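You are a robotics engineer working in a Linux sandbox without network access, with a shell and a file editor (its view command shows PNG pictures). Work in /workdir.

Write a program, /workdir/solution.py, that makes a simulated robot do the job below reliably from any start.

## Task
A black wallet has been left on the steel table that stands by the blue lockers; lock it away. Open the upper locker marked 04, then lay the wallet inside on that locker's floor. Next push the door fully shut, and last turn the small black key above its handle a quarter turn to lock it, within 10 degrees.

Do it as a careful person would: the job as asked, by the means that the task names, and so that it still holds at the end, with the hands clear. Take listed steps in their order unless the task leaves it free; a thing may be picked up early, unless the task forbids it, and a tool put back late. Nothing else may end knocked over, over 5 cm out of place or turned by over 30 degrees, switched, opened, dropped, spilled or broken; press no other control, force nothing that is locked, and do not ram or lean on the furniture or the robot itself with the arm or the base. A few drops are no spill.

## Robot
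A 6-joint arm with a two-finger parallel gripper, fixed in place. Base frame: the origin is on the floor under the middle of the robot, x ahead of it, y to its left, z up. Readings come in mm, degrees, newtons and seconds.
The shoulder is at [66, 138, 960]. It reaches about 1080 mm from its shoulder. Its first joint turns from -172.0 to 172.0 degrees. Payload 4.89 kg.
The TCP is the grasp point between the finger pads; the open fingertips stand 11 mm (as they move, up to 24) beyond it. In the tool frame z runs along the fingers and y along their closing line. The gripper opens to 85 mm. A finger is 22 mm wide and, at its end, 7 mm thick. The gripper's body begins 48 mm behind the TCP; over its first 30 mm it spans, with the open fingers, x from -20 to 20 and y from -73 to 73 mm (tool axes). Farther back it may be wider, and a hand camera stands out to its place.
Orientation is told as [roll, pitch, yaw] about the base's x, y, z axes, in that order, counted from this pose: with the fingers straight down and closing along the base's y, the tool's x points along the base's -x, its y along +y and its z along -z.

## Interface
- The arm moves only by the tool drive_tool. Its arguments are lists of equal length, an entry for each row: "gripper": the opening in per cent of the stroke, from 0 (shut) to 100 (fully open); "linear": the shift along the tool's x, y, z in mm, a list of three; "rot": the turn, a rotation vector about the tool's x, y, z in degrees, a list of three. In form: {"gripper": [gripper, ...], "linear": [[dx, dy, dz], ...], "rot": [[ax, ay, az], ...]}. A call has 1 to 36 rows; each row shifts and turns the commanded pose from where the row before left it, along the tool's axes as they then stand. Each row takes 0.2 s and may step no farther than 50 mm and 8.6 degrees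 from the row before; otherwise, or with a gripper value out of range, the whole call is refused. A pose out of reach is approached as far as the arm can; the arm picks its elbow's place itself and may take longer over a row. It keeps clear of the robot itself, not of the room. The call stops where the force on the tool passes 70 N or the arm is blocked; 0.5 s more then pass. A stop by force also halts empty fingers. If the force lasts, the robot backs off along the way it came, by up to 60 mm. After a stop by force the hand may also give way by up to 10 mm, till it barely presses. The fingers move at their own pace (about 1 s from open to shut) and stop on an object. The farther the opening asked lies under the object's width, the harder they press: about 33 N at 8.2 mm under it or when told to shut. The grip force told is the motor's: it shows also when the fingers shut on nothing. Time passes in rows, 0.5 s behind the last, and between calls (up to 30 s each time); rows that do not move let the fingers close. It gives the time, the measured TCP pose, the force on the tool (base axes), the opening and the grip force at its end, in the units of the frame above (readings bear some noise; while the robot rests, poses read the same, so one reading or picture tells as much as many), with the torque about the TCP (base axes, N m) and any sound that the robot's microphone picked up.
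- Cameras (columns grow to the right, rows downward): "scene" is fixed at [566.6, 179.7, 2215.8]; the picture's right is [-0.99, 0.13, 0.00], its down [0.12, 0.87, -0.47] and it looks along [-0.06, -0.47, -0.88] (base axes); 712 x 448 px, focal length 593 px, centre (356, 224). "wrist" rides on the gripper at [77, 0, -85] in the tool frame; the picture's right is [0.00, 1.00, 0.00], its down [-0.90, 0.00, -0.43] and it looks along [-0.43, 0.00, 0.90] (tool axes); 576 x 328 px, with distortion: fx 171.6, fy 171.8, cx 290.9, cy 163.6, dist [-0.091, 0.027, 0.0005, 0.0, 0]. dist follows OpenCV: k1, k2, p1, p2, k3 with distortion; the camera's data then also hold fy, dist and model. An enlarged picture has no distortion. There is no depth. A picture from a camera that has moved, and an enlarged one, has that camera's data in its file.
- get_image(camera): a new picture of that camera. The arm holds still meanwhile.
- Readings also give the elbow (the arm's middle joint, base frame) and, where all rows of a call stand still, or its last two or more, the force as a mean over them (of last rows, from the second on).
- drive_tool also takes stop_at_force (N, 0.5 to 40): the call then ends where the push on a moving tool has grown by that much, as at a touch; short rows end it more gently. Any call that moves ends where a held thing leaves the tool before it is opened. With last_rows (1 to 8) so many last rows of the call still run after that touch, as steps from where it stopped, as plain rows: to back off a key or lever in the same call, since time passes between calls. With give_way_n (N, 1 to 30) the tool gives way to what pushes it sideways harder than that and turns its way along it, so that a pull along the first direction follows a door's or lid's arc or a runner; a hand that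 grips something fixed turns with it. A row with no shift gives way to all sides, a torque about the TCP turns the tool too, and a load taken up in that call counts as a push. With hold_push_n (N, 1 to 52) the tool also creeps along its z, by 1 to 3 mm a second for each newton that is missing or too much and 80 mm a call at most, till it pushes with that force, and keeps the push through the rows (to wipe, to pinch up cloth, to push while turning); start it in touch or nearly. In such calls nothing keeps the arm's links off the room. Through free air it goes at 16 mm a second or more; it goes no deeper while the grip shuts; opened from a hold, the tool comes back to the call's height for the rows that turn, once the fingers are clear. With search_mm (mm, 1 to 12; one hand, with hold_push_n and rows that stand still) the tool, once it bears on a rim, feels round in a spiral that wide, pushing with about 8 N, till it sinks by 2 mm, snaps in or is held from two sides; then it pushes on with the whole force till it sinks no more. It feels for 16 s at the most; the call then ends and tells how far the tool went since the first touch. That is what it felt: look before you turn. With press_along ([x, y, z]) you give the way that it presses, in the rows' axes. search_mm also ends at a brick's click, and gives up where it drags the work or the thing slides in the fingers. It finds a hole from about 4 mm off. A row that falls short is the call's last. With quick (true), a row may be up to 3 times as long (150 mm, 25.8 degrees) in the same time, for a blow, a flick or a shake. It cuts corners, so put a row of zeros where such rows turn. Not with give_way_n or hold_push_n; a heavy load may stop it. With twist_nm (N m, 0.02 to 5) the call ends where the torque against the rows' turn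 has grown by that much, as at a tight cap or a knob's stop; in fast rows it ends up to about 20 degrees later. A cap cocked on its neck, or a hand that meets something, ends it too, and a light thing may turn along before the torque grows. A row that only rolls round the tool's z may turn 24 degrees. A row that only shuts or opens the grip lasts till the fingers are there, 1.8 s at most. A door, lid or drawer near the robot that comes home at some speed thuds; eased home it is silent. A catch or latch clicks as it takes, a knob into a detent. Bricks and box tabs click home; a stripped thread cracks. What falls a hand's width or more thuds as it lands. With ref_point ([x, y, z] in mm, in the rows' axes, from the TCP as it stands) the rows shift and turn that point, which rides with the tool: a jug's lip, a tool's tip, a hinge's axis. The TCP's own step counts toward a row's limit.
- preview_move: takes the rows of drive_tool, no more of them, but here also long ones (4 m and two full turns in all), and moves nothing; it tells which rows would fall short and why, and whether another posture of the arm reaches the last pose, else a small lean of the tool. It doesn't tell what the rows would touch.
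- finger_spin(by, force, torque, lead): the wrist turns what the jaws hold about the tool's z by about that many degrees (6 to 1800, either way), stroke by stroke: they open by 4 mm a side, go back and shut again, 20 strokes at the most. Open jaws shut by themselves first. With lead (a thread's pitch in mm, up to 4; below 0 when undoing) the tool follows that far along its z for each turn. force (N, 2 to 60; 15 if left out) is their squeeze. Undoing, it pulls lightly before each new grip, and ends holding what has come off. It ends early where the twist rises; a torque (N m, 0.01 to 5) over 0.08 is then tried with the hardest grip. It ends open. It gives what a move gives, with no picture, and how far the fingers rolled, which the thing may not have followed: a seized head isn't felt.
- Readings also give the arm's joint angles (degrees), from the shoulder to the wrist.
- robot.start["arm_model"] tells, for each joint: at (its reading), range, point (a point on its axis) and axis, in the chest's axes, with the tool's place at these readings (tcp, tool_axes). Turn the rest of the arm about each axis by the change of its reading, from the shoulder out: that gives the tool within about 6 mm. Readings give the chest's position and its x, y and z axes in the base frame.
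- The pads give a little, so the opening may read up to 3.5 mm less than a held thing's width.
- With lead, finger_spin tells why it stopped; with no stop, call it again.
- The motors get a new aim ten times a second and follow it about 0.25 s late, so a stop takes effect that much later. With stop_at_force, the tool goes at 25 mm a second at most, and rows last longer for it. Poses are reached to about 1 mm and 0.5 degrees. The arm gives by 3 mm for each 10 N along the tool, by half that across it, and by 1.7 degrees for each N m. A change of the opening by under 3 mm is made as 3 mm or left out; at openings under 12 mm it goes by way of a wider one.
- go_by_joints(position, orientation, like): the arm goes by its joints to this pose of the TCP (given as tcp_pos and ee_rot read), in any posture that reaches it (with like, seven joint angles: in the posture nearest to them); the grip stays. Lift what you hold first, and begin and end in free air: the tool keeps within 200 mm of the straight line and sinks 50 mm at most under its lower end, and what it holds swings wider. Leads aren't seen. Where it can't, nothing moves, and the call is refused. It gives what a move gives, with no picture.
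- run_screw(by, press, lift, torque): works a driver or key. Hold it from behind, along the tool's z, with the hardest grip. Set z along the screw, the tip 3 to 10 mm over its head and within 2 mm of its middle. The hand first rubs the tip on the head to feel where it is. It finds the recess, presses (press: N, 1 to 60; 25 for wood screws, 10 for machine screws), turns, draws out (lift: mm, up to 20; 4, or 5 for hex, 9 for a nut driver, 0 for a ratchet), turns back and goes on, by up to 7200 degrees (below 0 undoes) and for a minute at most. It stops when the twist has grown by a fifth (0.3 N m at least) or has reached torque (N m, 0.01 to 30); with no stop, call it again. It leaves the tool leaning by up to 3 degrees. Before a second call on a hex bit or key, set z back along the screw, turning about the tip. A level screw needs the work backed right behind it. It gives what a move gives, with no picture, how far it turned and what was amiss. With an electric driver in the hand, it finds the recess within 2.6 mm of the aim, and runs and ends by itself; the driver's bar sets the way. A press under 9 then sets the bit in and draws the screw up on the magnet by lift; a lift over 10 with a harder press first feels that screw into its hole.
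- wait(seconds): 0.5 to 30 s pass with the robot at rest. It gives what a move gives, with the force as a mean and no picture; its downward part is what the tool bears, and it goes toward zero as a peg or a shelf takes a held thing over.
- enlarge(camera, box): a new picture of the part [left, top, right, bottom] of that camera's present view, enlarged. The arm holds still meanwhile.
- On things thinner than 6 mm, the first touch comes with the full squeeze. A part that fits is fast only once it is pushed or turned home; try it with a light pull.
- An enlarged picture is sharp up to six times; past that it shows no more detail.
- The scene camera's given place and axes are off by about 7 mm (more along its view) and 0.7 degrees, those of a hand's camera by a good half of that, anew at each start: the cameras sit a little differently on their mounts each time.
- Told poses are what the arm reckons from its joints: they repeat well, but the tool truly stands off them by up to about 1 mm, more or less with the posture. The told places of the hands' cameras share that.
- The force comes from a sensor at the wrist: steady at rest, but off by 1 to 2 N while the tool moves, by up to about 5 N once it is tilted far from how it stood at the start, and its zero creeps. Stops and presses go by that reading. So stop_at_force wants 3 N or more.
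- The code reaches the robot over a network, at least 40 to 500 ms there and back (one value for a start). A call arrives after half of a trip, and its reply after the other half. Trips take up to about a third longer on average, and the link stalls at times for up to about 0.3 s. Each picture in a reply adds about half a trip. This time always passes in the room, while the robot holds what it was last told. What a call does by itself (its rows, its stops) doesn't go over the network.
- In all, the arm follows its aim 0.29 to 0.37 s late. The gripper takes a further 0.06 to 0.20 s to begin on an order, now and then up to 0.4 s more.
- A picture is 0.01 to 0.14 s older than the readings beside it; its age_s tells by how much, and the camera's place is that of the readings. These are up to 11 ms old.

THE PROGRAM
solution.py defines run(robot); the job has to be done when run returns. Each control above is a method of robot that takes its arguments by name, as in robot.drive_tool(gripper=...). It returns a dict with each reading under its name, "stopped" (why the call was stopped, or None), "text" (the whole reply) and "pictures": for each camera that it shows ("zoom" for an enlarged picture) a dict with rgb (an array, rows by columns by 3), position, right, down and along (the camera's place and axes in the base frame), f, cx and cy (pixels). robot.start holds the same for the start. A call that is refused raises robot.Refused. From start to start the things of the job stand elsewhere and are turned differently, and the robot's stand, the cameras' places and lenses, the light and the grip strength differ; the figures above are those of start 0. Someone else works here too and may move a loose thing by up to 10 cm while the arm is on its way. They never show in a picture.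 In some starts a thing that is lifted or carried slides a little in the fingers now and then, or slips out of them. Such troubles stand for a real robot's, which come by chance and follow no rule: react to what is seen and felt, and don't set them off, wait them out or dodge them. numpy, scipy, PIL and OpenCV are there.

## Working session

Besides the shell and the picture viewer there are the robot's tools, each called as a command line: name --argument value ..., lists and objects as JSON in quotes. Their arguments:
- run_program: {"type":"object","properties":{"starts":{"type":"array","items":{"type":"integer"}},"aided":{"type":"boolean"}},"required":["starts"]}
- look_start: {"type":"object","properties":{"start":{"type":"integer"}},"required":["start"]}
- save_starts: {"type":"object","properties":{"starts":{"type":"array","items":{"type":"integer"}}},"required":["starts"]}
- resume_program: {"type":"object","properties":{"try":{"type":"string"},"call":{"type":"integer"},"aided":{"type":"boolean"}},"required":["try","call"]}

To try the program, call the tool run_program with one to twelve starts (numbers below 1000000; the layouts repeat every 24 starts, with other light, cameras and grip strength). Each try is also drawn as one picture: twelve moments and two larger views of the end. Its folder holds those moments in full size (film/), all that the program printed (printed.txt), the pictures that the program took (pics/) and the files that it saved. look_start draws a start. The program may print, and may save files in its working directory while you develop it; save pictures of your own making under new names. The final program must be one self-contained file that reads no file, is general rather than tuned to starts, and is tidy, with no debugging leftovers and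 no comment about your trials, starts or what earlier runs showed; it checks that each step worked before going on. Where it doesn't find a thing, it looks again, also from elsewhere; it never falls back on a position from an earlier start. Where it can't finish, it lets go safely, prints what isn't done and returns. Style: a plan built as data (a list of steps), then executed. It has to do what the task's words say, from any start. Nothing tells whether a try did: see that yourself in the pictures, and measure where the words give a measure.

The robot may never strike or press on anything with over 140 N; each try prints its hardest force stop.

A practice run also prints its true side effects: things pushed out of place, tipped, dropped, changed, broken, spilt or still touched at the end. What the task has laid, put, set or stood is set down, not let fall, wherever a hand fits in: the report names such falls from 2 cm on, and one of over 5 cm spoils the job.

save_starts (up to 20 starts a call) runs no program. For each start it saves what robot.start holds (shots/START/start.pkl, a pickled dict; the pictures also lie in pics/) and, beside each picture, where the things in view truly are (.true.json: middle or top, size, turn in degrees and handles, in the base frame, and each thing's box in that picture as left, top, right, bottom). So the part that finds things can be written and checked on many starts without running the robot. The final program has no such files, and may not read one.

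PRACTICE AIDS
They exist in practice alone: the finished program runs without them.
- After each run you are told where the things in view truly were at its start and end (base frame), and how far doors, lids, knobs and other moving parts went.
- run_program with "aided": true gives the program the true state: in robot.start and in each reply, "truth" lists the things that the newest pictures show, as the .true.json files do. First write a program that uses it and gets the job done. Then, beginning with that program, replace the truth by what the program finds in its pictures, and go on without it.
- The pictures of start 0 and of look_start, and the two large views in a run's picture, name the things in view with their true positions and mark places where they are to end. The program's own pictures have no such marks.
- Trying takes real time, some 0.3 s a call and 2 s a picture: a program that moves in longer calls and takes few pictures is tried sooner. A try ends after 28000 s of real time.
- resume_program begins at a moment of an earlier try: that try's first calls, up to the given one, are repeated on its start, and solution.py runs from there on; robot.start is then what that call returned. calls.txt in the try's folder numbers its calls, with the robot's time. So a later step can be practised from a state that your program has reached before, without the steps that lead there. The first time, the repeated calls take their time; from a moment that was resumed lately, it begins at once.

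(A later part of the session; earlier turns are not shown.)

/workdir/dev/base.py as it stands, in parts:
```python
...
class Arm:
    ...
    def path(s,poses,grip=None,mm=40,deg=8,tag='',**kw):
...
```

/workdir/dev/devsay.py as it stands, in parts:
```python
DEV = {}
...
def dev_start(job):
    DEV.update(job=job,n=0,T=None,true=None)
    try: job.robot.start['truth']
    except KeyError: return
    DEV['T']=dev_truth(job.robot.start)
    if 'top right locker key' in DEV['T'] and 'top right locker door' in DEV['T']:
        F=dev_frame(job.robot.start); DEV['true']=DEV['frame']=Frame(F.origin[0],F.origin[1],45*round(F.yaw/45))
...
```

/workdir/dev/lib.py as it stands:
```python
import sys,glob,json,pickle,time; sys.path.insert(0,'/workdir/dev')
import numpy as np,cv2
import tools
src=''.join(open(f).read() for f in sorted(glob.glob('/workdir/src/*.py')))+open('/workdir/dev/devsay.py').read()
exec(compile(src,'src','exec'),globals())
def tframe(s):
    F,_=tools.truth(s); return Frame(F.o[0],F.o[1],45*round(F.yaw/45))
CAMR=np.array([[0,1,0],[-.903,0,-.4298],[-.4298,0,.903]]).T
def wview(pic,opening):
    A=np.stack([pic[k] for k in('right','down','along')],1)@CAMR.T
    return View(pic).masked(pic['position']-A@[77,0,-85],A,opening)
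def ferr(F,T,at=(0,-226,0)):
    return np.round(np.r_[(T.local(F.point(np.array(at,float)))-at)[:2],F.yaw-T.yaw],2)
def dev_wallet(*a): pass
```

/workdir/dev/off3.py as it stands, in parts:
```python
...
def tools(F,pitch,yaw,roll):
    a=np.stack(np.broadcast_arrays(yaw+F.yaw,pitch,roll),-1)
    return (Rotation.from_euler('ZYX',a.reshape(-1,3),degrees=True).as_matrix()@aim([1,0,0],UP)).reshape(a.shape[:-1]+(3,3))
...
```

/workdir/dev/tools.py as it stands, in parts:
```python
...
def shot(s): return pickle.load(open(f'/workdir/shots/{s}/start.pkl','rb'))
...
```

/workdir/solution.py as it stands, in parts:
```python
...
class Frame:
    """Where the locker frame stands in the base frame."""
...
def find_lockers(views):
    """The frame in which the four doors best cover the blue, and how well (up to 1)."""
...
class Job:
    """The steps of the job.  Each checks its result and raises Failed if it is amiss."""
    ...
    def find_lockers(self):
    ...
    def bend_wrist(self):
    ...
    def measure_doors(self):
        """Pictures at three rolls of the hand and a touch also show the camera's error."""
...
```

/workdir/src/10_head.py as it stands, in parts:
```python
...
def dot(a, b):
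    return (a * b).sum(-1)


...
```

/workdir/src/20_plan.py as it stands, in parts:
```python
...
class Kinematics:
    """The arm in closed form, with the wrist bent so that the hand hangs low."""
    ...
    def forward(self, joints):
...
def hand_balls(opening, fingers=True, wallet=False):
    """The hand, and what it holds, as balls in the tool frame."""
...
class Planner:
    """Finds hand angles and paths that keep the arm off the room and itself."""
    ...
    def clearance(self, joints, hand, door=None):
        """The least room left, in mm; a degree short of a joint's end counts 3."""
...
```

run_program --starts '[0,1,2,6,7,20]' --aided true

```text
start 0: the program ran to its end; ended at 185 s after 85 calls; force stops 0; side effects: none; picture: runs/011_start0/film.png
truly, at the start (base frame, mm): top right locker door middle [726.0, -317.0, 1357.0], turned to 0.0 degrees (shut 0.0, open 105.0); wallet middle [344.0, -808.0, 889.0], turned -7.0 degrees; top right locker key middle [655.0, -383.0, 1437.0], turned to 0.0 degrees (shut 90.0, open 0.0)
truly, at the end (base frame, mm): top right locker door middle [711.0, -141.0, 1357.0], turned to 86.8 degrees (shut 0.0, open 105.0); wallet middle [727.0, -326.0, 944.0], turned 0.0 degrees; top right locker floor top [885.0, -474.0, 935.0], turned -135.0 degrees; top right locker key middle [641.0, -73.0, 1437.0], turned to 0.0 degrees (shut 90.0, open 0.0)
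truly, parts that move: top right locker door turns from 0 (shut) to 105 (open) degrees: 0 at the start, 0 to 86.8 on the way, 86.8 at the end; top right locker key turns from 90 (shut) to 0 (open) degrees: 0 at the start, 0 to 0 on the way, 0 at the end; top left locker key turns from 90 (shut) to 0 (open) degrees: 0 at the start, 0 to 0 on the way, 0 at the end; top left locker door turns from 0 (shut) to 105 (open) degrees: 0 at the start, 0 to 0 on the way, 0 at the end; spotting table spray button slides from 0 (shut) to 4 (open) mm: -0 at the start, -0 to -0 on the way, -0 at the end; bottom right locker key turns from 90 (shut) to 0 (open) degrees: 0 at the start, 0 to 0 on the way, 0 at the end; bottom left locker key turns from 90 (shut) to 0 (open) degrees: 0 at the start, 0 to 0 on the way, 0 at the end
-106.0, 90.0]
   route 7 16 room 36
  152.9 p[-145.5, -144.3, 964.9] e[0.3, 0.3, 90.0] F[-1.3, -2.0, -4.1] T[0.54, -0.25, -0.0] o17.2/33 q[-28, 15, 126, 51, -106, 90]  
  154.0 p[-145.0, -145.5, 965.6] e[0.3, -0.3, 89.9] F[-1.1, -1.9, -4.3] T[0.55, -0.22, -0.0] o17.2/32 q[-29, 15, 127, 52, -106, 90]  
   CHECK view14 o17.2 held [1.1, -0.2, 41.0] ([-103.7, -146.5, 966.0], 45, 0) key 0.0
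  157.7 p[-27.4, -135.3, 964.5] e[0.3, 0.0, 90.3] F[-1.3, -2.0, -4.9] T[0.63, -0.23, -0.01] o17.2/33 q[-31, 26, 109, 45, -103, 90]  
  158.9 p[-26.8, -134.0, 965.0] e[-0.1, 0.2, 89.7] F[-1.1, -2.1, -4.5] T[0.57, -0.26, -0.01] o17.2/33 q[-31, 26, 109, 45, -104, 90]  
   CHECK view15 o17.2 held [0.2, 0.0, 40.9] ([14.4, -135.0, 965.0], 45, 0) key 0.0
  164.2 p[-26.7, -134.1, 943.8] e[0.0, 0.0, 89.9] F[-0.8, -1.7, -2.7] T[0.58, -0.2, 0.11] o17.2/32 q[-31, 28, 110, 48, -104, 90] {'stop_at_force': 3} stopped in row 14: the force on the tool changed by as much as was asked; the commanded pose now lies on the row's line, as far along as the tool got
  165.7 p[-26.7, -134.1, 943.8] e[0.0, 0.0, 89.9] F[-0.9, -1.9, -3.3] T[0.56, -0.24, 0.01] o45.1/0 q[-31, 28, 110, 48, -104, 90]  mean force: [-1.81, -0.71, -3.18]
  167.6 p[-87.5, -134.8, 943.7] e[0.0, 0.0, 89.9] F[-0.6, -1.7, -3.5] T[0.58, -0.19, 0.01] o45.1/0 q[-29, 23, 118, 52, -106, 90]  
## slide the wallet in
   choose x=-50 y=-140 z=1040 yaw=0 pitch=30 room 38 door ball5 at0 q [-32.0, 20.0, 87.0, -14.0, -101.0, 6.0]
   route 5 19 room 31
  173.0 p[-49.9, -138.8, 1040.4] e[0.2, 30.1, -0.2] F[-0.6, -1.0, -2.2] T[0.11, 0.4, 0.05] o85.1/0 q[-32, 20, 86, -14, -101, 6]  
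  174.3 p[-49.8, -140.3, 1039.2] e[0.3, 30.0, -0.1] F[-0.6, -0.4, -2.4] T[0.03, 0.4, 0.05] o85.1/0 q[-32, 20, 87, -14, -101, 6]  
   WALLET view16 0.62 [15.5, -135.0, 944.0] 45 0.80 true ([14.4, -135.0, 944.0], 45, 0)
  179.6 p[-49.9, -140.3, 1039.2] e[0.3, 30.0, -0.1] F[-0.6, -0.8, -2.4] T[0.09, 0.4, 0.05] o0.0/25 q[-32, 20, 87, -14, -101, 6]  mean force: [-0.76, -0.03, -2.44]
   choose yaw=14 pitch=21 roll=10 room 29 rwall ball-10 at6 q [-39.0, 23.0, 91.0, 2.0, -82.0, 7.0]
   route 2 4 room 45
  181.8 p[2.8, -135.1, 1013.6] e[14.7, 21.1, 10.7] F[-0.2, -1.1, -2.1] T[0.15, 0.36, 0.02] o0.0/25 q[-39, 23, 91, 2, -82, 8]  
  183.0 p[2.4, -134.9, 1012.7] e[14.5, 21.4, 10.0] F[-0.1, -0.4, -2.2] T[0.07, 0.38, 0.03] o0.0/24 q[-39, 23, 91, 2, -82, 7]  
   WALLET view17 0.26 [17.5, -122.0, 944.0] 135 0.36 true ([14.4, -135.0, 944.0], 45, 0)
FAILED the wallet is no longer there

start 1: the program ran to its end; ended at 187 s after 76 calls; force stops 0; side effects: wallet is still touched; picture: runs/011_start1/film.png
truly, at the start (base frame, mm): top right locker door middle [588.0, 139.0, 1357.0], turned to 0.0 degrees (shut 0.0, open 105.0); wallet middle [751.0, -388.0, 889.0], turned 12.0 degrees; top right locker key middle [584.0, 42.0, 1437.0], turned to 0.0 degrees (shut 90.0, open 0.0); top left locker door middle [588.0, 439.0, 1357.0], turned to 0.0 degrees (shut 0.0, open 105.0)
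truly, at the end (base frame, mm): top right locker door middle [452.0, 253.0, 1357.0], turned to 86.7 degrees (shut 0.0, open 105.0); wallet middle [492.0, 68.0, 1010.0], turned 18.0 degrees; top right locker floor top [811.0, 140.0, 935.0], turned -90.0 degrees; top right locker key middle [355.0, 251.0, 1437.0], turned to 0.0 degrees (shut 90.0, open 0.0)
truly, parts that move: top right locker door turns from 0 (shut) to 105 (open) degrees: 0 at the start, 0 to 86.7 on the way, 86.7 at the end; top right locker key turns from 90 (shut) to 0 (open) degrees: 0 at the start, 0 to 0 on the way, 0 at the end; top left locker door turns from 0 (shut) to 105 (open) degrees: 0 at the start, 0 to 0 on the way, 0 at the end; top left locker key turns from 90 (shut) to 0 (open) degrees: 0 at the start, 0 to 0 on the way, 0 at the end; spotting table spray button slides from 0 (shut) to 4 (open) mm: -0 at the start, -0 to -0 on the way, -0 at the end
25.8, -29.2] F[3.4, 1.3, 7.3] T[-0.14, 0.16, 0.02] o0.0/18 q[-63, 21, 107, 12, -74, -37] {'hold_push_n': 7, 'press_along': [-0.7826081568524139, -0.4386451091779232, 0.44171816922372054]} 
   WALLET view12 0.58 [-55.0, -743.5, 889.0] 0 0.68 true ([-57.9, -742.4, 889.0], 180, 0)
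  153.1 p[-74.9, -734.5, 918.3] e[-44.5, 25.8, -29.3] F[2.9, 1.6, 7.9] T[-0.17, 0.07, -0.0] o0.0/18 q[-66, 20, 109, 12, -71, -39] {'hold_push_n': 7, 'press_along': [-0.7858568931754017, -0.43956436205879096, 0.4349851894680472]} 
   WALLET view13 0.59 [-73.5, -751.0, 889.0] 0 0.70 true ([-76.9, -750.3, 889.0], 180, 0)
  157.2 p[-75.4, -735.1, 951.6] e[-44.6, 26.3, -29.3] F[1.3, -0.2, -0.4] T[-0.13, -0.04, -0.01] o0.0/18 q[-66, 18, 106, 6, -71, -39]  
## pick up the wallet
   choose yaw=-30 room 29 pole ball-21 at2 q [-84.0, 10.0, 116.0, 4.0, -40.0, 64.0]
   route 2 21 room 42
  162.7 p[-154.4, -701.1, 977.9] e[-29.6, 20.0, 90.0] F[0.4, -0.6, -1.2] T[0.16, -0.03, -0.03] o49.9/0 q[-84, 10, 116, 4, -40, 64]  
  163.8 p[-155.0, -699.7, 979.1] e[-29.5, 20.0, 90.0] F[0.7, -0.1, -1.5] T[0.21, 0.05, -0.03] o49.9/0 q[-84, 10, 116, 4, -40, 64]  
   WALLET view14 0.69 [-75.0, -749.0, 889.0] 0 0.75 true ([-76.9, -750.3, 889.0], 179, 0)
  169.3 p[-141.3, -707.2, 889.4] e[-29.7, 0.0, 89.8] F[0.3, -0.2, -0.3] T[0.09, -0.02, -0.05] o49.9/0 q[-84, 24, 132, 66, -36, 90]  
  170.4 p[-141.5, -707.0, 889.4] e[-29.8, 0.2, 90.3] F[1.3, -0.1, -0.8] T[0.16, 0.07, -0.05] o49.9/0 q[-84, 24, 132, 65, -36, 90]  
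  173.3 p[-115.7, -722.3, 888.8] e[-29.8, 0.2, 90.3] F[0.3, -0.2, -0.5] T[0.11, -0.01, -0.04] o49.9/0 q[-80, 26, 127, 63, -40, 90] {'stop_at_force': 6} 
  175.2 p[-115.7, -722.2, 888.8] e[-29.7, 0.3, 90.3] F[0.3, 0.0, -0.8] T[0.14, -0.0, -0.05] o17.2/24 q[-80, 26, 127, 63, -40, 90]  mean force: [0.35, -0.03, -0.59]
  177.3 p[-116.1, -721.6, 964.2] e[-29.7, 0.3, 90.3] F[1.1, -0.5, -1.8] T[0.14, 0.01, -0.04] o17.2/24 q[-80, 16, 125, 50, -40, 90]  
   CHECK view15 o17.2 held [2.0, -0.4, 49.7] ([-77.9, -749.3, 964.0], 179, 0) key 0.0
## set the wallet on the locker's floor
   choose y=-136 yaw=-1 side=-6 high=4 swing=-3 room 18 lowlk ball6 at5 q [3.0, -15.0, 155.0, 50.0, -96.0, 90.0]
   route 7 24 room 22
  186.8 p[-137.6, -188.4, 1009.6] e[-11.2, 0.0, 89.9] F[1.1, 0.0, -1.7] T[0.1, 0.01, -0.03] o17.2/24 q[-3, -24, 152, 38, -98, 90]  out of reach, approached as far as the arm can: row 22 (row 22: the arm would meet the robot's body; short by 18.0 mm and 2.0 degrees)
FAILED the arm did not reach its posture

start 2: the program ran to its end; ended at 101 s after 44 calls; force stops 0; side effects: none; picture: runs/011_start2/film.png
truly, at the start (base frame, mm): top right locker door middle [688.0, 339.0, 1357.0], turned to 0.0 degrees (shut 0.0, open 105.0); wallet middle [900.0, -111.0, 889.0], turned 87.0 degrees; top right locker key middle [684.0, 242.0, 1437.0], turned to 0.0 degrees (shut 90.0, open 0.0)
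truly, at the end (base frame, mm): top right locker door middle [552.0, 454.0, 1357.0], turned to 87.1 degrees (shut 0.0, open 105.0); wallet middle [900.0, -111.0, 889.0], turned 87.0 degrees; top right locker key middle [454.0, 453.0, 1437.0], turned to 0.0 degrees (shut 90.0, open 0.0)
truly, parts that move: top right locker door turns from 0 (shut) to 105 (open) degrees: 0 at the start, 0 to 87.1 on the way, 87.1 at the end; top right locker key turns from 90 (shut) to 0 (open) degrees: 0 at the start, 0 to 0 on the way, 0 at the end; top left locker key turns from 90 (shut) to 0 (open) degrees: 0 at the start, 0 to 0 on the way, 0 at the end; top left locker door turns from 0 (shut) to 105 (open) degrees: 0 at the start, 0 to 0 on the way, 0 at the end; spotting table spray button slides from 0 (shut) to 4 (open) mm: -0 at the start, -0 to -0 on the way, -0 at the end
2, -0.08] o45.2/0 q[46, 6, 74, -14, -151, 4]  mean force: [-0.64, 0.64, -1.1]
  57.7 p[-243.5, -115.9, 1339.8] e[-14.3, 2.4, -0.4] F[0.0, 1.3, -1.0] T[-0.31, 0.16, -0.09] o45.2/0 q[53, 5, 75, -16, -157, 5]  
   DOOR view4 expected 45 best 20.0 with prior 45.0 true 45.2
## swing the door wide open
   choose height=1193 pitch=-0 tilt=-1 first=76 last=98 roll=65 room 30 door ball4 at1 q [-4.0, -15.0, 117.0, 12.0, -54.0, 65.0]
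   route 13 37 room 20
  68.9 p[-130.2, -240.2, 1154.9] e[30.3, 4.5, 70.1] F[-0.7, 0.7, 0.2] T[-0.16, 0.16, -0.08] o0.0/32 q[-6, -14, 118, 9, -54, 67]  
  69.9 p[-131.2, -228.5, 1190.7] e[31.3, -0.3, 65.2] F[-0.7, 0.0, 0.1] T[-0.14, 0.08, -0.08] o0.0/32 q[-4, -15, 117, 12, -54, 65]  
  70.8 p[-130.4, -228.8, 1191.1] e[31.4, -0.3, 65.7] F[-0.8, 0.0, -0.5] T[-0.07, 0.12, -0.08] o0.0/32 q[-4, -15, 117, 12, -54, 66]  
   DOOR view5 expected 45 best 45.0 with prior 45.0 true 45.2
  79.5 p[-249.5, -44.4, 1190.6] e[10.7, -0.8, 65.2] F[-1.1, 1.2, 0.5] T[-0.22, 0.21, -0.13] o0.0/32 q[51, 0, 105, 16, -130, 65]  
  80.7 p[-247.0, -75.6, 1190.9] e[10.2, -1.5, 65.1] F[-1.0, 0.8, -1.5] T[0.06, 0.27, -0.12] o0.0/33 q[48, -4, 109, 17, -128, 64]  
   DOOR view6 expected 88 best 85.0 with prior 85.0 true 87.1
## slide the wallet over the table's edge
   choose x=-80 y=-560 z=1060 yaw=-10 pitch=45 room 71 self q [-30.0, 6.0, 96.0, -35.0, -76.0, -15.0]
   route 3 17 room 1
  86.9 p[-78.2, -559.2, 1058.3] e[-9.7, 45.0, -0.0] F[-0.7, 1.4, 0.0] T[-0.29, 0.07, -0.02] o84.8/0 q[-30, 6, 96, -34, -76, -15]  
  87.8 p[-79.1, -559.7, 1060.4] e[-9.7, 45.0, -0.0] F[0.0, 1.2, 0.1] T[-0.26, -0.01, -0.01] o84.8/0 q[-30, 6, 96, -35, -76, -15]  
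   WALLET view7 0.66 [220.0, -579.0, 889.0] 87 0.73 true ([218.6, -580.3, 889.0], 87, 0)
   choose y=-420 yaw=-9 room 30 j3 q [-9.0, -10.0, 135.0, 15.0, -89.0, 90.0]
  93.2 p[-79.2, -559.7, 1060.3] e[-9.7, 45.0, -0.0] F[0.0, 1.3, -0.1] T[-0.29, 0.01, -0.01] o0.0/35 q[-30, 6, 96, -35, -76, -15]  mean force: [-0.07, 1.17, -0.16]
   choose yaw=-7 pitch=31 roll=-5 room 30 nozzle ball-10 at1 q [-20.0, 43.0, 61.0, -17.0, -78.0, -12.0]
   route 7 16 room 30
  98.2 p[212.7, -578.5, 959.3] e[-6.5, 31.3, -4.7] F[-0.5, 0.5, 0.8] T[-0.17, -0.1, -0.04] o0.0/34 q[-20, 44, 61, -18, -78, -12]  
  99.2 p[212.8, -576.9, 959.3] e[-6.6, 31.4, -4.8] F[-1.4, 1.2, 0.7] T[-0.26, -0.0, -0.05] o0.0/34 q[-20, 44, 61, -18, -79, -12]  
   WALLET view8 0.30 [240.5, -577.0, 889.0] 72 0.32 true ([218.6, -580.3, 889.0], 87, 0)
FAILED the wallet is no longer there

start 6: the program ran to its end; ended at 178 s after 71 calls; force stops 0; side effects: wallet is still touched; picture: runs/011_start6/film.png
truly, at the start (base frame, mm): top right locker door middle [588.0, 39.0, 1357.0], turned to 0.0 degrees (shut 0.0, open 105.0); wallet middle [755.0, -357.0, 889.0], turned 150.0 degrees; top right locker key middle [584.0, -58.0, 1437.0], turned to 0.0 degrees (shut 90.0, open 0.0); top left locker door middle [588.0, 339.0, 1357.0], turned to 0.0 degrees (shut 0.0, open 105.0)
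truly, at the end (base frame, mm): top right locker door middle [452.0, 153.0, 1357.0], turned to 86.6 degrees (shut 0.0, open 105.0); wallet middle [484.0, -37.0, 1045.0], turned 157.0 degrees; top right locker floor top [811.0, 40.0, 935.0], turned -90.0 degrees; top right locker key middle [355.0, 151.0, 1437.0], turned to 0.0 degrees (shut 90.0, open 0.0)
truly, parts that move: top right locker door turns from 0 (shut) to 105 (open) degrees: 0 at the start, 0 to 86.6 on the way, 86.6 at the end; top right locker key turns from 90 (shut) to 0 (open) degrees: 0 at the start, 0 to 0 on the way, 0 at the end; top left locker door turns from 0 (shut) to 105 (open) degrees: 0 at the start, 0 to 0 on the way, 0 at the end; top left locker key turns from 90 (shut) to 0 (open) degrees: 0 at the start, 0 to 0 on the way, 0 at the end; spotting table spray button slides from 0 (shut) to 4 (open) mm: -0 at the start, -0 to -0 on the way, -0 at the end
ll-21 at2 q [-84.0, 12.0, 114.0, 4.0, -40.0, 64.0]
   route 2 26 room 49
  152.7 p[-155.0, -615.0, 979.2] e[-29.5, 20.1, 90.0] F[0.8, 1.6, 0.3] T[-0.02, 0.24, 0.04] o50.4/0 q[-84, 12, 114, 3, -40, 64]  
  153.8 p[-154.9, -615.0, 979.1] e[-30.0, 20.1, 90.0] F[0.8, 1.8, 0.3] T[-0.01, 0.25, 0.03] o50.4/0 q[-84, 11, 114, 4, -40, 64]  
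   WALLET view12 0.68 [-72.0, -662.1, 889.0] 150 0.78 true ([-76.4, -664.4, 889.0], 150, 0)
  159.3 p[-142.0, -619.8, 889.5] e[-29.6, -0.1, 90.1] F[1.0, 2.3, -0.3] T[0.03, 0.35, 0.04] o50.4/0 q[-84, 25, 130, 65, -35, 90]  
  160.5 p[-142.0, -620.7, 888.7] e[-29.7, -0.2, 89.6] F[1.1, 2.1, 0.1] T[-0.03, 0.33, 0.04] o50.4/0 q[-84, 26, 130, 66, -35, 90]  
  163.4 p[-115.4, -633.7, 888.4] e[-29.7, -0.1, 89.6] F[1.1, 2.5, -0.7] T[0.08, 0.38, 0.05] o50.4/0 q[-80, 27, 126, 63, -39, 90] {'stop_at_force': 6} 
  165.2 p[-115.7, -633.7, 888.5] e[-29.7, -0.1, 89.7] F[1.1, 2.5, 1.0] T[0.04, 0.39, 0.15] o17.1/22 q[-80, 27, 126, 63, -39, 90]  mean force: [0.9, 2.57, 0.03]
  167.3 p[-116.0, -634.1, 963.9] e[-29.6, 0.0, 89.7] F[1.3, 2.4, -1.1] T[-0.01, 0.39, 0.06] o17.1/22 q[-80, 17, 124, 51, -39, 90]  
   CHECK view13 o17.1 held [3.7, -0.1, 51.6] ([-76.4, -664.4, 964.0], 150, 0) key 0.0
## set the wallet on the locker's floor
   choose y=-137 yaw=-1 side=-13 high=71 swing=-18 room 18 lowlk ball6 at5 q [-18.0, -35.0, 151.0, 26.0, -91.0, 90.0]
   route 6 18 room 18
  174.7 p[-142.6, -181.0, 1046.1] e[-23.5, 0.2, 90.0] F[1.6, 2.0, -0.9] T[-0.02, 0.35, 0.06] o17.1/22 q[-21, -35, 149, 24, -92, 90]  out of reach, approached as far as the arm can: row 18 (row 18: the arm would meet the robot's body; short by 30.0 mm and 5.0 degrees)
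  175.9 p[-142.1, -180.1, 1045.7] e[-23.5, 0.3, 90.0] F[1.3, 2.2, -0.7] T[-0.04, 0.35, 0.05] o17.1/22 q[-21, -34, 149, 24, -93, 90]  out of reach, approached as far as the arm can: row 1 (row 1: the arm would meet the robot's body; short by 14.0 mm and 2.0 degrees)
  177.0 p[-142.1, -180.1, 1045.6] e[-23.5, 0.2, 90.0] F[1.2, 2.3, -1.0] T[-0.01, 0.35, 0.05] o17.1/22 q[-21, -34, 149, 24, -93, 90]  out of reach, approached as far as the arm can: row 1 (row 1: the arm would meet the robot's body; short by 30.0 mm and 5.0 degrees)
  178.2 p[-142.1, -180.1, 1045.6] e[-23.5, 0.2, 90.0] F[1.4, 2.2, -0.8] T[-0.04, 0.36, 0.05] o17.1/22 q[-21, -34, 149, 24, -93, 90]  out of reach, approached as far as the arm can: row 1 (row 1: the arm would meet the robot's body; short by 30.0 mm and 5.0 degrees)
FAILED the arm falls short of its aim

start 7: the program ran to its end; ended at 129 s after 56 calls; force stops 0; side effects: none; picture: runs/011_start7/film.png
truly, at the start (base frame, mm): top right locker door middle [688.0, -61.0, 1357.0], turned to 0.0 degrees (shut 0.0, open 105.0); wallet middle [838.0, -526.0, 889.0], turned -89.0 degrees; top right locker key middle [684.0, -158.0, 1437.0], turned to 0.0 degrees (shut 90.0, open 0.0); top left locker key middle [684.0, 142.0, 1437.0], turned to 0.0 degrees (shut 90.0, open 0.0); top left locker door middle [688.0, 239.0, 1357.0], turned to 0.0 degrees (shut 0.0, open 105.0)
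truly, at the end (base frame, mm): top right locker door middle [552.0, 53.0, 1357.0], turned to 86.7 degrees (shut 0.0, open 105.0); wallet middle [838.0, -526.0, 889.0], turned -89.0 degrees; top right locker key middle [455.0, 51.0, 1437.0], turned to 0.0 degrees (shut 90.0, open 0.0); spotting table spray button middle [710.0, -900.0, 886.0], slid to -0.0 (shut 0.0, open 4.0)
truly, parts that move: top right locker door turns from 0 (shut) to 105 (open) degrees: 0 at the start, 0 to 86.7 on the way, 86.7 at the end; top right locker key turns from 90 (shut) to 0 (open) degrees: 0 at the start, 0 to 0 on the way, 0 at the end; top left locker key turns from 90 (shut) to 0 (open) degrees: 0 at the start, 0 to 0 on the way, 0 at the end; top left locker door turns from 0 (shut) to 105 (open) degrees: 0 at the start, 0 to 0 on the way, 0 at the end; spotting table spray button slides from 0 (shut) to 4 (open) mm: -0 at the start, -0 to -0 on the way, -0 at the end
] e[-12.4, 44.6, -0.2] F[-0.3, -1.2, -1.9] T[0.2, 0.21, -0.01] o84.8/0 q[-63, 38, 53, -56, -56, -41]  
  96.9 p[-77.9, -553.5, 1057.2] e[-12.4, 44.5, -0.2] F[0.0, -1.4, -0.8] T[0.24, 0.06, -0.0] o84.8/0 q[-64, 38, 54, -55, -56, -41]  
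   WALLET view7 0.61 [156.0, -595.0, 889.0] 93 0.71 true ([155.4, -594.6, 889.0], 91, 0)
   choose y=-458 yaw=-16 room 30 table ball5 at4 q [-72.0, 13.0, 112.0, 3.0, -39.0, 63.0]
  102.6 p[-77.9, -553.5, 1057.6] e[-12.7, 44.5, -0.2] F[-0.4, -1.4, -1.6] T[0.24, 0.17, 0.0] o0.0/20 q[-63, 38, 54, -55, -56, -41]  mean force: [-0.3, -1.29, -1.43]
   choose yaw=-23 pitch=32 roll=-2 room 31 j3 q [-48.0, 65.0, 20.0, -40.0, -70.0, -16.0]
   route 2 8 room 31
  105.5 p[151.1, -588.3, 959.3] e[-23.1, 33.0, -1.9] F[-0.2, -1.9, -1.7] T[0.31, 0.15, 0.0] o0.0/20 q[-48, 66, 19, -41, -70, -16]  
  106.5 p[151.1, -589.3, 960.1] e[-22.9, 32.5, -1.7] F[-0.9, -1.5, -1.1] T[0.28, 0.15, 0.03] o0.0/20 q[-48, 65, 20, -40, -69, -16]  
   WALLET view8 0.43 [163.5, -683.5, 889.0] 90 0.59 true ([155.4, -594.6, 889.0], 91, 0)
   choose yaw=-39 pitch=22 roll=-38 room 20 table ball4 at5 q [-47.0, 69.0, 17.0, -26.0, -82.0, -41.0]
   route 3 6 room 21
  112.2 p[158.6, -671.4, 959.7] e[-39.5, 21.8, -37.7] F[-0.5, -1.9, -1.5] T[0.12, 0.29, 0.03] o0.0/19 q[-47, 68, 18, -26, -83, -41]  
  113.2 p[160.7, -670.9, 958.1] e[-39.1, 21.8, -37.7] F[-0.2, -1.8, -1.1] T[0.14, 0.21, 0.02] o0.0/20 q[-47, 69, 17, -26, -82, -41]  
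   WALLET view9 0.37 [164.5, -596.5, 889.0] 90 0.47 true ([155.4, -594.6, 889.0], 91, 0)
   choose yaw=-24 pitch=31 roll=2 room 31 j3 q [-47.0, 65.0, 20.0, -38.0, -70.0, -11.0]
   route 3 7 room 22
  119.1 p[159.2, -589.0, 959.8] e[-23.3, 30.8, 1.9] F[-0.7, -1.3, -1.8] T[0.26, 0.22, 0.02] o0.0/20 q[-47, 65, 21, -37, -70, -11]  
  120.2 p[159.4, -589.0, 959.8] e[-23.3, 30.9, 1.7] F[-0.9, -1.1, -1.6] T[0.24, 0.23, 0.03] o0.0/20 q[-47, 65, 21, -37, -70, -11]  
   WALLET view10 0.42 [163.5, -683.5, 889.0] 90 0.64 true ([155.4, -594.6, 889.0], 91, 0)
   choose yaw=-41 pitch=22 roll=-36 room 20 j3 q [-47.0, 69.0, 17.0, -26.0, -84.0, -39.0]
   route 4 7 room 20
  126.0 p[159.4, -671.5, 959.7] e[-40.9, 22.3, -36.9] F[-0.7, -1.2, -1.5] T[0.06, 0.26, 0.02] o0.0/20 q[-47, 70, 15, -28, -84, -39]  
  127.0 p[160.5, -670.6, 958.6] e[-40.3, 21.9, -36.5] F[0.1, -1.6, -1.0] T[0.11, 0.19, 0.03] o0.0/20 q[-47, 69, 17, -26, -84, -39]  
   WALLET view11 0.37 [164.5, -596.5, 889.0] 90 0.46 true ([155.4, -594.6, 889.0], 91, 0)
FAILED the wallet does not stay in one place

start 20: the program ran to its end; ended at 196 s after 96 calls; force stops 0; side effects: none; picture: runs/011_start20/film.png
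truly, at the start (base frame, mm): top right locker door middle [726.0, -176.0, 1357.0], turned to 0.0 degrees (shut 0.0, open 105.0); wallet middle [542.0, -651.0, 889.0], turned 20.0 degrees; top right locker key middle [655.0, -242.0, 1437.0], turned to 0.0 degrees (shut 90.0, open 0.0)
truly, at the end (base frame, mm): top right locker door middle [711.0, 1.0, 1357.0], turned to 87.1 degrees (shut 0.0, open 105.0); wallet middle [729.0, -190.0, 944.0], turned 37.0 degrees; top right locker floor top [885.0, -333.0, 935.0], turned -135.0 degrees; top right locker key middle [641.0, 69.0, 1437.0], turned to 0.0 degrees (shut 90.0, open 0.0)
truly, parts that move: top right locker door turns from 0 (shut) to 105 (open) degrees: 0 at the start, 0 to 87.1 on the way, 87.1 at the end; top right locker key turns from 90 (shut) to 0 (open) degrees: 0 at the start, 0 to 0 on the way, 0 at the end; top left locker key turns from 90 (shut) to 0 (open) degrees: 0 at the start, 0 to 0 on the way, 0 at the end; top left locker door turns from 0 (shut) to 105 (open) degrees: 0 at the start, 0 to 0 on the way, 0 at the end; spotting table spray button slides from 0 (shut) to 4 (open) mm: -0 at the start, -0 to -0 on the way, -0 at the end; bottom right locker key turns from 90 (shut) to 0 (open) degrees: 0 at the start, 0 to 0 on the way, 0 at the end; bottom left locker key turns from 90 (shut) to 0 (open) degrees: 0 at the start, 0 to 0 on the way, 0 at the end
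0]
   route 8 13 room 36
  167.6 p[-143.9, -145.0, 965.5] e[0.1, 0.0, 90.0] F[-3.1, 0.7, -6.4] T[0.77, 0.11, -0.06] o17.1/27 q[-7, 16, 125, 51, -128, 90]  
  168.6 p[-145.3, -145.2, 965.2] e[0.1, 0.0, 90.0] F[-2.8, 0.4, -5.9] T[0.7, 0.06, -0.05] o17.1/27 q[-6, 16, 125, 51, -128, 90]  
   CHECK view17 o17.1 held [2.8, -0.0, 46.7] ([-98.5, -147.8, 965.0], 82, 0) key 0.0
  171.5 p[-26.7, -134.1, 964.9] e[0.5, 0.0, 90.0] F[-3.6, 0.5, -6.4] T[0.76, 0.09, -0.06] o17.1/26 q[-15, 24, 112, 46, -120, 90]  
  172.5 p[-26.9, -134.0, 964.7] e[0.5, 0.0, 90.0] F[-3.7, 0.5, -6.4] T[0.78, 0.08, -0.06] o17.1/26 q[-15, 24, 112, 46, -120, 90]  
   CHECK view18 o17.1 held [2.9, -0.2, 46.0] ([18.9, -137.1, 965.0], 82, 0) key 0.0
  177.0 p[-26.5, -134.8, 943.4] e[0.4, -0.3, 90.0] F[-3.1, 0.6, -4.3] T[0.71, 0.12, -0.06] o17.1/27 q[-15, 27, 113, 50, -120, 90] {'stop_at_force': 3} stopped in row 14: the force on the tool changed by as much as was asked; the commanded pose now lies on the row's line, as far along as the tool got
  178.6 p[-26.6, -134.8, 943.4] e[-0.0, -0.3, 90.0] F[-2.8, 0.6, -5.8] T[0.84, 0.09, -0.06] o45.6/0 q[-15, 27, 112, 50, -120, 90]  mean force: [-1.73, 2.58, -5.52]
  180.3 p[-87.0, -135.0, 943.3] e[-0.0, -0.3, 90.0] F[-2.7, 0.6, -5.5] T[0.79, 0.09, -0.06] o45.6/0 q[-10, 23, 119, 52, -125, 90]  
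## slide the wallet in
   choose x=-50 y=-141 z=1039 yaw=1 pitch=30 room 33 door ball-8 at0 q [-16.0, 18.0, 90.0, -15.0, -114.0, 15.0]
   route 7 22 room 33
  186.1 p[-48.9, -140.8, 1039.1] e[1.4, 30.1, 0.2] F[-2.3, 0.6, -4.0] T[-0.1, 0.66, -0.02] o85.2/0 q[-17, 18, 90, -15, -113, 14]  
  187.1 p[-48.8, -140.9, 1039.1] e[1.1, 30.1, 0.2] F[-2.6, 0.6, -4.0] T[-0.11, 0.69, -0.03] o85.2/0 q[-16, 18, 90, -15, -114, 15]  
   WALLET view19 0.63 [20.5, -140.5, 944.0] 81 0.77 true ([19.6, -137.8, 944.0], 82, 0)
  191.5 p[-48.8, -140.9, 1039.2] e[1.1, 30.1, 0.2] F[-2.7, 0.6, -4.0] T[-0.1, 0.69, -0.04] o0.0/19 q[-16, 18, 90, -15, -114, 15]  mean force: [-1.45, 2.39, -4.08]
   choose yaw=19 pitch=21 roll=-11 room 28 lowlk ball-1 at6 q [-29.0, 17.0, 100.0, 6.0, -87.0, -12.0]
   route 2 6 room 33
  193.9 p[10.5, -149.8, 1012.6] e[19.5, 20.7, -11.2] F[-3.0, -0.1, -4.9] T[-0.3, 0.74, -0.04] o0.0/19 q[-29, 17, 100, 6, -87, -12]  
  194.8 p[11.2, -150.3, 1012.8] e[19.5, 20.7, -11.1] F[-2.5, 0.0, -5.0] T[-0.29, 0.74, -0.04] o0.0/19 q[-29, 17, 100, 6, -87, -12]  
   WALLET view20 0.36 [15.0, -125.5, 944.0] 174 0.39 true ([19.6, -137.8, 944.0], 82, 0)
FAILED the wallet is no longer there
```

```bash
cd /workdir && for s in 0 1 2 6 7 20; do echo "== $s"; grep -E "FRAME|DOOR" runs/011_start$s/printed.txt | cut -c1-150 | sed 's/with prior/wp/'; done; echo; grep -A14 "stop_at_force': 4" runs/011_start20/printed.txt | tail -15 | cut -c1-140;  grep -h WALLET runs/011_start{0,1,6}/printed.txt
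```

```text
== 0
   FRAME rough [818.38, -222.78, -45.3] err [4.59, 3.25, -0.3] 0.9582231410155064
   FRAME seen [814.89, -223.17, -44.79] err [4.4, 0.5, 0.21] 390
   FRAME felt [811.78, -220.01, -44.76] err [0.11, 0.55, 0.24] (397, [-2.76, 0.37, -4.26, 0.22, 0.28, -0.05], [734.5028708414088, -297.94068318541247,
   DOOR view4 expected 45 best 34.0 wp 45.0 true 44.9
   DOOR view5 expected 45 best 45.0 wp 45.0 true 44.9
   DOOR view6 expected 88 best 84.0 wp 85.0 true 86.8
== 1
   FRAME rough [575.0, 265.0, 0.0] err [-5.0, -3.0, 0.0] 0.9795415422221042
   FRAME seen [583.46, 269.76, 0.35] err [4.84, 1.77, 0.35] 406
   FRAME felt [579.45, 269.75, 0.34] err [0.79, 1.76, 0.34] (407, [4.15, 3.95, -2.38, -0.14, 0.18, -0.04], [580.1017920263924, 159.27078168866947, 116
   DOOR view4 expected 45 best 51.0 wp 45.0 true 45.2
   DOOR view5 expected 45 best 45.0 wp 45.0 true 45.2
   DOOR view6 expected 88 best 89.0 wp 88.0 true 86.7
== 2
   FRAME rough [672.69, 461.82, -0.7] err [-10.07, -6.17, -0.7] 0.9622211176660034
   FRAME seen [687.85, 468.49, 0.19] err [8.61, 0.49, 0.19] 417
   FRAME felt [679.67, 468.61, 0.17] err [0.36, 0.61, 0.17] (414, [-0.24, 4.72, -6.54, 0.16, -0.09, 0.15], [680.0061196245048, 356.67070300768313, 116
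   DOOR view4 expected 45 best 20.0 wp 45.0 true 45.2
   DOOR view5 expected 45 best 45.0 wp 45.0 true 45.2
   DOOR view6 expected 88 best 85.0 wp 85.0 true 87.1
== 6
   FRAME rough [584.8, 168.89, -0.6] err [2.43, 0.9, -0.6] 0.9830520876199721
   FRAME seen [583.25, 169.54, 0.35] err [4.63, 1.54, 0.35] 356
   FRAME felt [579.35, 169.81, 0.35] err [0.73, 1.81, 0.35] (356, [2.42, -1.2, -4.67, -0.11, -0.03, -0.13], [579.9359024539776, 72.99255649030343, 115
   DOOR view4 expected 45 best 43.0 wp 45.0 true 45.5
   DOOR view5 expected 45 best 45.0 wp 45.0 true 45.5
   DOOR view6 expected 88 best 84.0 wp 88.0 true 86.6
== 7
   FRAME rough [680.0, 65.0, 0.0] err [0.0, -3.0, 0.0] 0.9801064735770458
   FRAME seen [681.97, 67.83, 0.29] err [3.11, -0.17, 0.29] 395
   FRAME felt [679.65, 67.83, 0.29] err [0.79, -0.17, 0.29] (399, [-2.33, -1.05, -3.0, 0.09, 0.5, -0.05], [680.2016663302322, -42.5669948168944, 1159.
   DOOR view4 expected 45 best 42.0 wp 45.0 true 45.1
   DOOR view5 expected 45 best 45.0 wp 45.0 true 45.1
   DOOR view6 expected 88 best 87.0 wp 88.0 true 86.7
== 20
   FRAME rough [815.23, -81.21, -43.3] err [10.55, 0.82, 1.7] 0.9694517341188521
   FRAME seen [812.23, -78.52, -44.74] err [0.86, 0.51, 0.26] 382
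   FRAME felt [812.03, -78.32, -44.74] err [0.58, 0.5, 0.26] (382, [-1.49, -1.62, -1.04, 0.23, -0.04, -0.35], [734.464592938796, -156.59844034511931, 
   DOOR view4 expected 45 best 49.0 wp 45.0 true 45.4
   DOOR view5 expected 45 best 46.0 wp 45.0 true 45.4
   DOOR view6 expected 88 best 85.0 wp 86.0 true 87.1

  124.1 p[206.8, -591.4, 919.9] e[-10.2, 32.4, -1.2] F[-2.7, 0.8, -2.3] T[-0.06, 0.66, -0.03] o0.0/21 q[-66, 40, 72, -10, -81, -7] {'stop_at
   WALLET view11 0.67 [213.0, -594.5, 889.0] 63 0.76 true ([211.3, -596.9, 889.0], 65, 0)
  133.6 p[-62.4, -427.7, 919.4] e[-10.8, 31.8, -1.4] F[0.2, -0.6, 7.7] T[-0.09, 0.89, -0.03] o0.0/17 q[-54, 8, 122, 8, -92, 0] {'hold_push_n
   WALLET view12 0.63 [-54.9, -429.4, 889.0] 63 0.73 true ([-56.0, -432.3, 889.0], 64, 0)
  137.2 p[-81.5, -418.3, 919.4] e[-10.8, 31.9, -1.4] F[0.9, -0.2, 5.1] T[-0.11, 0.84, -0.01] o0.0/18 q[-52, 6, 124, 8, -93, 0] {'hold_push_n
   WALLET view13 0.63 [-76.0, -425.5, 889.0] 66 0.72 true ([-75.0, -423.0, 889.0], 67, 0)
  140.5 p[-81.5, -413.9, 919.3] e[-11.1, 32.0, -1.6] F[-4.8, -3.8, 8.3] T[-0.08, 0.78, -0.05] o0.0/16 q[-51, 6, 124, 8, -94, 1] {'hold_push_
   WALLET view14 0.63 [-75.5, -420.5, 889.0] 66 0.72 true ([-75.0, -418.8, 889.0], 67, 0)
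  144.0 p[-80.8, -412.9, 951.5] e[-11.0, 32.5, -1.3] F[-2.8, 1.0, -4.0] T[-0.11, 0.71, -0.02] o0.0/21 q[-51, 3, 121, 1, -94, 1]  
## pick up the wallet
   choose yaw=-15 room 30 j3 q [-44.0, -11.0, 135.0, 14.0, -105.0, 96.0]
   route 2 19 room 52
  148.8 p[-160.9, -396.8, 978.2] e[-14.7, 20.0, 90.0] F[-2.5, 1.2, -4.4] T[0.73, 0.11, -0.04] o49.9/0 q[-44, -11, 135, 14, -104, 95]  
  149.8 p[-161.1, -395.6, 979.3] e[-14.7, 20.1, 89.9] F[-2.3, 1.1, -4.4] T[0.72, 0.09, -0.04] o49.9/0 q[-44, -11, 135, 14, -105, 96]  
   WALLET view15 0.71 [-74.0, -416.5, 889.0] 66 0.81 true ([-75.0, -418.8, 889.0], 67, 0)
   WALLET view7 0.68 [81.0, -747.5, 889.0] 36 0.74 true ([81.8, -746.9, 889.0], 38, 0)
   WALLET view8 0.61 [83.0, -747.0, 889.0] 39 0.67 true ([81.8, -746.9, 889.0], 38, 0)
   WALLET view9 0.67 [83.5, -747.0, 889.0] 36 0.77 true ([81.1, -746.2, 889.0], 38, 0)
   WALLET view10 0.66 [-63.1, -471.2, 889.0] 45 0.76 true ([-64.8, -472.6, 889.0], 45, 0)
   WALLET view11 0.66 [-74.0, -450.0, 889.0] 45 0.77 true ([-76.0, -451.4, 889.0], 45, 0)
   WALLET view12 0.68 [-75.0, -450.0, 889.0] 45 0.79 true ([-76.0, -451.4, 889.0], 45, 0)
   WALLET view16 0.62 [15.5, -135.0, 944.0] 45 0.80 true ([14.4, -135.0, 944.0], 45, 0)
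   WALLET view17 0.26 [17.5, -122.0, 944.0] 135 0.36 true ([14.4, -135.0, 944.0], 45, 0)
   WALLET view7 0.66 [170.0, -658.5, 889.0] 12 0.76 true ([167.6, -658.8, 889.0], 12, 0)
   WALLET view8 0.40 [169.0, -606.5, 889.0] 96 0.49 true ([167.6, -658.8, 889.0], 12, 0)
   WALLET view9 0.50 [177.5, -646.5, 889.0] 102 0.55 true ([167.6, -658.8, 889.0], 12, 0)
   WALLET view10 0.32 [176.5, -648.0, 889.0] 102 0.41 true ([167.6, -658.8, 889.0], 12, 0)
   WALLET view11 0.59 [177.0, -648.0, 889.0] 102 0.69 true ([167.6, -658.8, 889.0], 12, 0)
   WALLET view12 0.58 [-55.0, -743.5, 889.0] 0 0.68 true ([-57.9, -742.4, 889.0], 180, 0)
   WALLET view13 0.59 [-73.5, -751.0, 889.0] 0 0.70 true ([-76.9, -750.3, 889.0], 180, 0)
   WALLET view14 0.69 [-75.0, -749.0, 889.0] 0 0.75 true ([-76.9, -750.3, 889.0], 179, 0)
   WALLET view7 0.66 [176.0, -525.0, 889.0] 150 0.78 true ([172.4, -527.9, 889.0], 150, 0)
   WALLET view8 0.57 [176.0, -524.5, 889.0] 150 0.65 true ([172.4, -527.9, 889.0], 150, 0)
   WALLET view9 0.64 [176.0, -525.0, 889.0] 150 0.72 true ([172.4, -527.9, 889.0], 150, 0)
   WALLET view10 0.71 [-46.0, -650.3, 889.0] 150 0.81 true ([-48.3, -650.5, 889.0], 151, 0)
   WALLET view11 0.74 [-72.5, -664.1, 889.0] 150 0.83 true ([-76.4, -664.4, 889.0], 150, 0)
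   WALLET view12 0.68 [-72.0, -662.1, 889.0] 150 0.78 true ([-76.4, -664.4, 889.0], 150, 0)
```

```bash
cd /workdir && cat > /tmp/t5.py <<'E'
import sys; sys.path.insert(0,'/workdir/dev')
from lib import *
K=Kinematics(tools.shot(1)); P=Planner(K); P.frame=tframe(1); P.door=86
print(K.base,K.upper,K.fore,K.offset,K.link,K.hand)
for q in ([-3,-24,152,38,-98,90],[-21,-34,149,24,-93,90],[3,-15,155,50,-96,90],[-18,-35,151,26,-91,90]):
    q=np.array([q],float); c=P.clearance(q,hand_balls(18)); g,r,own,j,reach=P.dev; f=K.forward(q)
    a,b=np.unravel_index(own[0].argmin(),own[0].shape)
    loc=lambda p: np.round([dot(p-K.base,f['out'])[0],dot(p-K.base,f['side'])[0],(p-K.base)[0,2]])
    print(c,own.min(),a,b,reach,'fore',loc(f['fore']),'wrist',loc(f['wrist']),'stand',(np.array(g[:3])-r).min((1,2)).round())
E
python3 /tmp/t5.py
```

```text
[ 60.    0.  960.1] 425.0087440699254 392.03183540957264 134.00533774430264 99.98697496711125 242.07834426490817
[27.37019462] 27.370194624364913 3 0 [66.05867222] fore [136.  -0. 147.] wrist [136. 134.  47.] stand [ 95. 150.  92.]
[31.56535432] 31.565354323327483 3 0 [45.89461828] fore [118.  -0. 187.] wrist [116. 134.  87.] stand [ 95. 231. 138.]
[24.54467877] 24.544678767833602 3 0 [71.9928491] fore [142.   0. 110.] wrist [142. 134.  10.] stand [ 95. 123.  75.]
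[18.97332091] 18.973320911016415 3 0 [38.58087878] fore [109.  -0. 176.] wrist [109. 134.  76.] stand [ 95. 229. 134.]
```

```bash
cd /workdir && cat >> dev/devsay.py <<'E'
import builtins
def print(*a,**k):
    if DEV.get('dry') or 'job' not in DEV: return builtins.print(*a,**k)
    with open('log.txt','a') as f: builtins.print(*a,file=f)
    if a and str(a[0]).startswith(('FAILED','Not done','Done','Trouble')): builtins.print(*a)
E
cat > dev/exp3.py <<'E'
def run(robot):
    job=Job(robot); dev_start(job); job.find_lockers(); job.bend_wrist(); job.measure_doors()
    arm,plan=job.arm,job.plan; kin=plan.kin; rng=np.random.default_rng(1); out=[]
    real=plan.frame; plan.frame=Frame(5000,5000,0); H=hand_balls(0)
    q0=arm.joints
    Q=rng.uniform([-125,-60,60,-62,-160,-100],[70,60,163,110,-15,100],(60000,6))
    c=plan.clearance(Q,H); gaps,radii,own,j,reach=plan.dev
    ok=(reach>-10)&(3*np.minimum(Q-kin.low,kin.high-Q).min(1)>0)
    o=own.min((1,2)); st=(np.array(gaps[:3])-radii).min((0,2))
    picks=list(Q[ok&(o<12)&(o>-10)&(st>30)][:260])+list(Q[ok&(st<8)&(st>-15)&(o>40)][:160])
    for q in picks:
        s=1-(1-np.linspace(0,1,37)[1:])**1.6; J=q0+(q-q0)*s[:,None]; f=kin.forward(J)
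        here,held,lin,rot=arm.tcp,arm.axes,[],[]
        for p,R in zip(f['tcp'],f['axes']):
            lin.append((held.T@(p-here)).tolist()); rot.append(Rotation.from_matrix(held.T@R).as_rotvec(degrees=True).tolist()); here,held=p,R
        try: r=robot.preview_move(gripper=[0]*36,linear=lin,rot=rot); out.append((J,r['text']))
        except robot.Refused as e: out.append((J,'refused '+str(e)))
    pickle.dump(out,open('prev.pkl','wb'))
E
cat src/*.py dev/devsay.py dev/exp3.py > solution.py
```

```text
(no output)
```

run_program --starts '[3]' --aided true

```text
start 3: the program ran to its end; ended at 94 s after 437 calls; force stops 0; side effects: none; picture: runs/012_start3/film.png
truly, at the start (base frame, mm): top right locker door middle [638.0, 189.0, 1357.0], turned to 0.0 degrees (shut 0.0, open 105.0); wallet middle [679.0, -368.0, 889.0], turned -97.0 degrees; top right locker key middle [634.0, 92.0, 1437.0], turned to 0.0 degrees (shut 90.0, open 0.0); top left locker key middle [634.0, 392.0, 1437.0], turned to 0.0 degrees (shut 90.0, open 0.0); top left locker door middle [638.0, 489.0, 1357.0], turned to 0.0 degrees (shut 0.0, open 105.0)
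truly, at the end (base frame, mm): top right locker door middle [638.0, 189.0, 1357.0], turned to 0.0 degrees (shut 0.0, open 105.0); wallet middle [679.0, -368.0, 889.0], turned -97.0 degrees; top right locker key middle [634.0, 92.0, 1437.0], turned to 0.0 degrees (shut 90.0, open 0.0); top left locker key middle [634.0, 392.0, 1437.0], turned to 0.0 degrees (shut 90.0, open 0.0); top left locker door middle [638.0, 489.0, 1357.0], turned to 0.0 degrees (shut 0.0, open 105.0)
truly, parts that move: top right locker door turns from 0 (shut) to 105 (open) degrees: 0 at the start, 0 to 0 on the way, 0 at the end; top right locker key turns from 90 (shut) to 0 (open) degrees: 0 at the start, 0 to 0 on the way, 0 at the end; top left locker key turns from 90 (shut) to 0 (open) degrees: 0 at the start, 0 to 0 on the way, 0 at the end; top left locker door turns from 0 (shut) to 105 (open) degrees: 0 at the start, 0 to 0 on the way, 0 at the end
```

```bash
cd /workdir && python3 - <<'E'
import pickle,re,collections
o=pickle.load(open('runs/012_start3/prev.pkl','rb')); print(len(o))
C=collections.Counter(re.sub(r'-?\d+(\.\d+)?','N',t)[:330] for J,t in o)
for k,v in C.most_common(6): print(v,k,'\n')
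print([t for J,t in o if 'body' in t][0][:900])
E
```

```text
420
121 every row is in reach 

36 would fall short: row N, N, N, N, N, N, N (row N: the arm would meet the robot's body; short by N mm and N degrees; no clear posture reaches the last pose from here; it does with the tool turned by [N, N, N] degrees about the base axes) 

32 would fall short: row N, N, N, N, N, N, N, N, N (row N: the arm would meet the robot's body; short by N mm and N degrees; no clear posture reaches the last pose from here; it does with the tool turned by [N, N, N] degrees about the base axes) 

31 would fall short: row N, N, N, N, N, N, N, N (row N: the arm would meet the robot's body; short by N mm and N degrees; no clear posture reaches the last pose from here; it does with the tool turned by [N, N, N] degrees about the base axes) 

26 would fall short: row N, N, N, N, N (row N: the arm would meet the robot's body; short by N mm and N degrees; no clear posture reaches the last pose from here; it does with the tool turned by [N, N, N] degrees about the base axes) 

24 would fall short: row N, N, N, N (row N: the arm would meet the robot's body; short by N mm and N degrees; no clear posture reaches the last pose from here; it does with the tool turned by [N, N, N] degrees about the base axes) 

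would fall short: row 26, 27, 28, 29, 30, 31, 32, 33, 34, 35 (row 26: the arm would meet the robot's body; short by 6.0 mm and 2.0 degrees; no clear posture reaches the last pose from here; it does with the tool turned by [9.0, 10.0, 6.0] degrees about the base axes)
```

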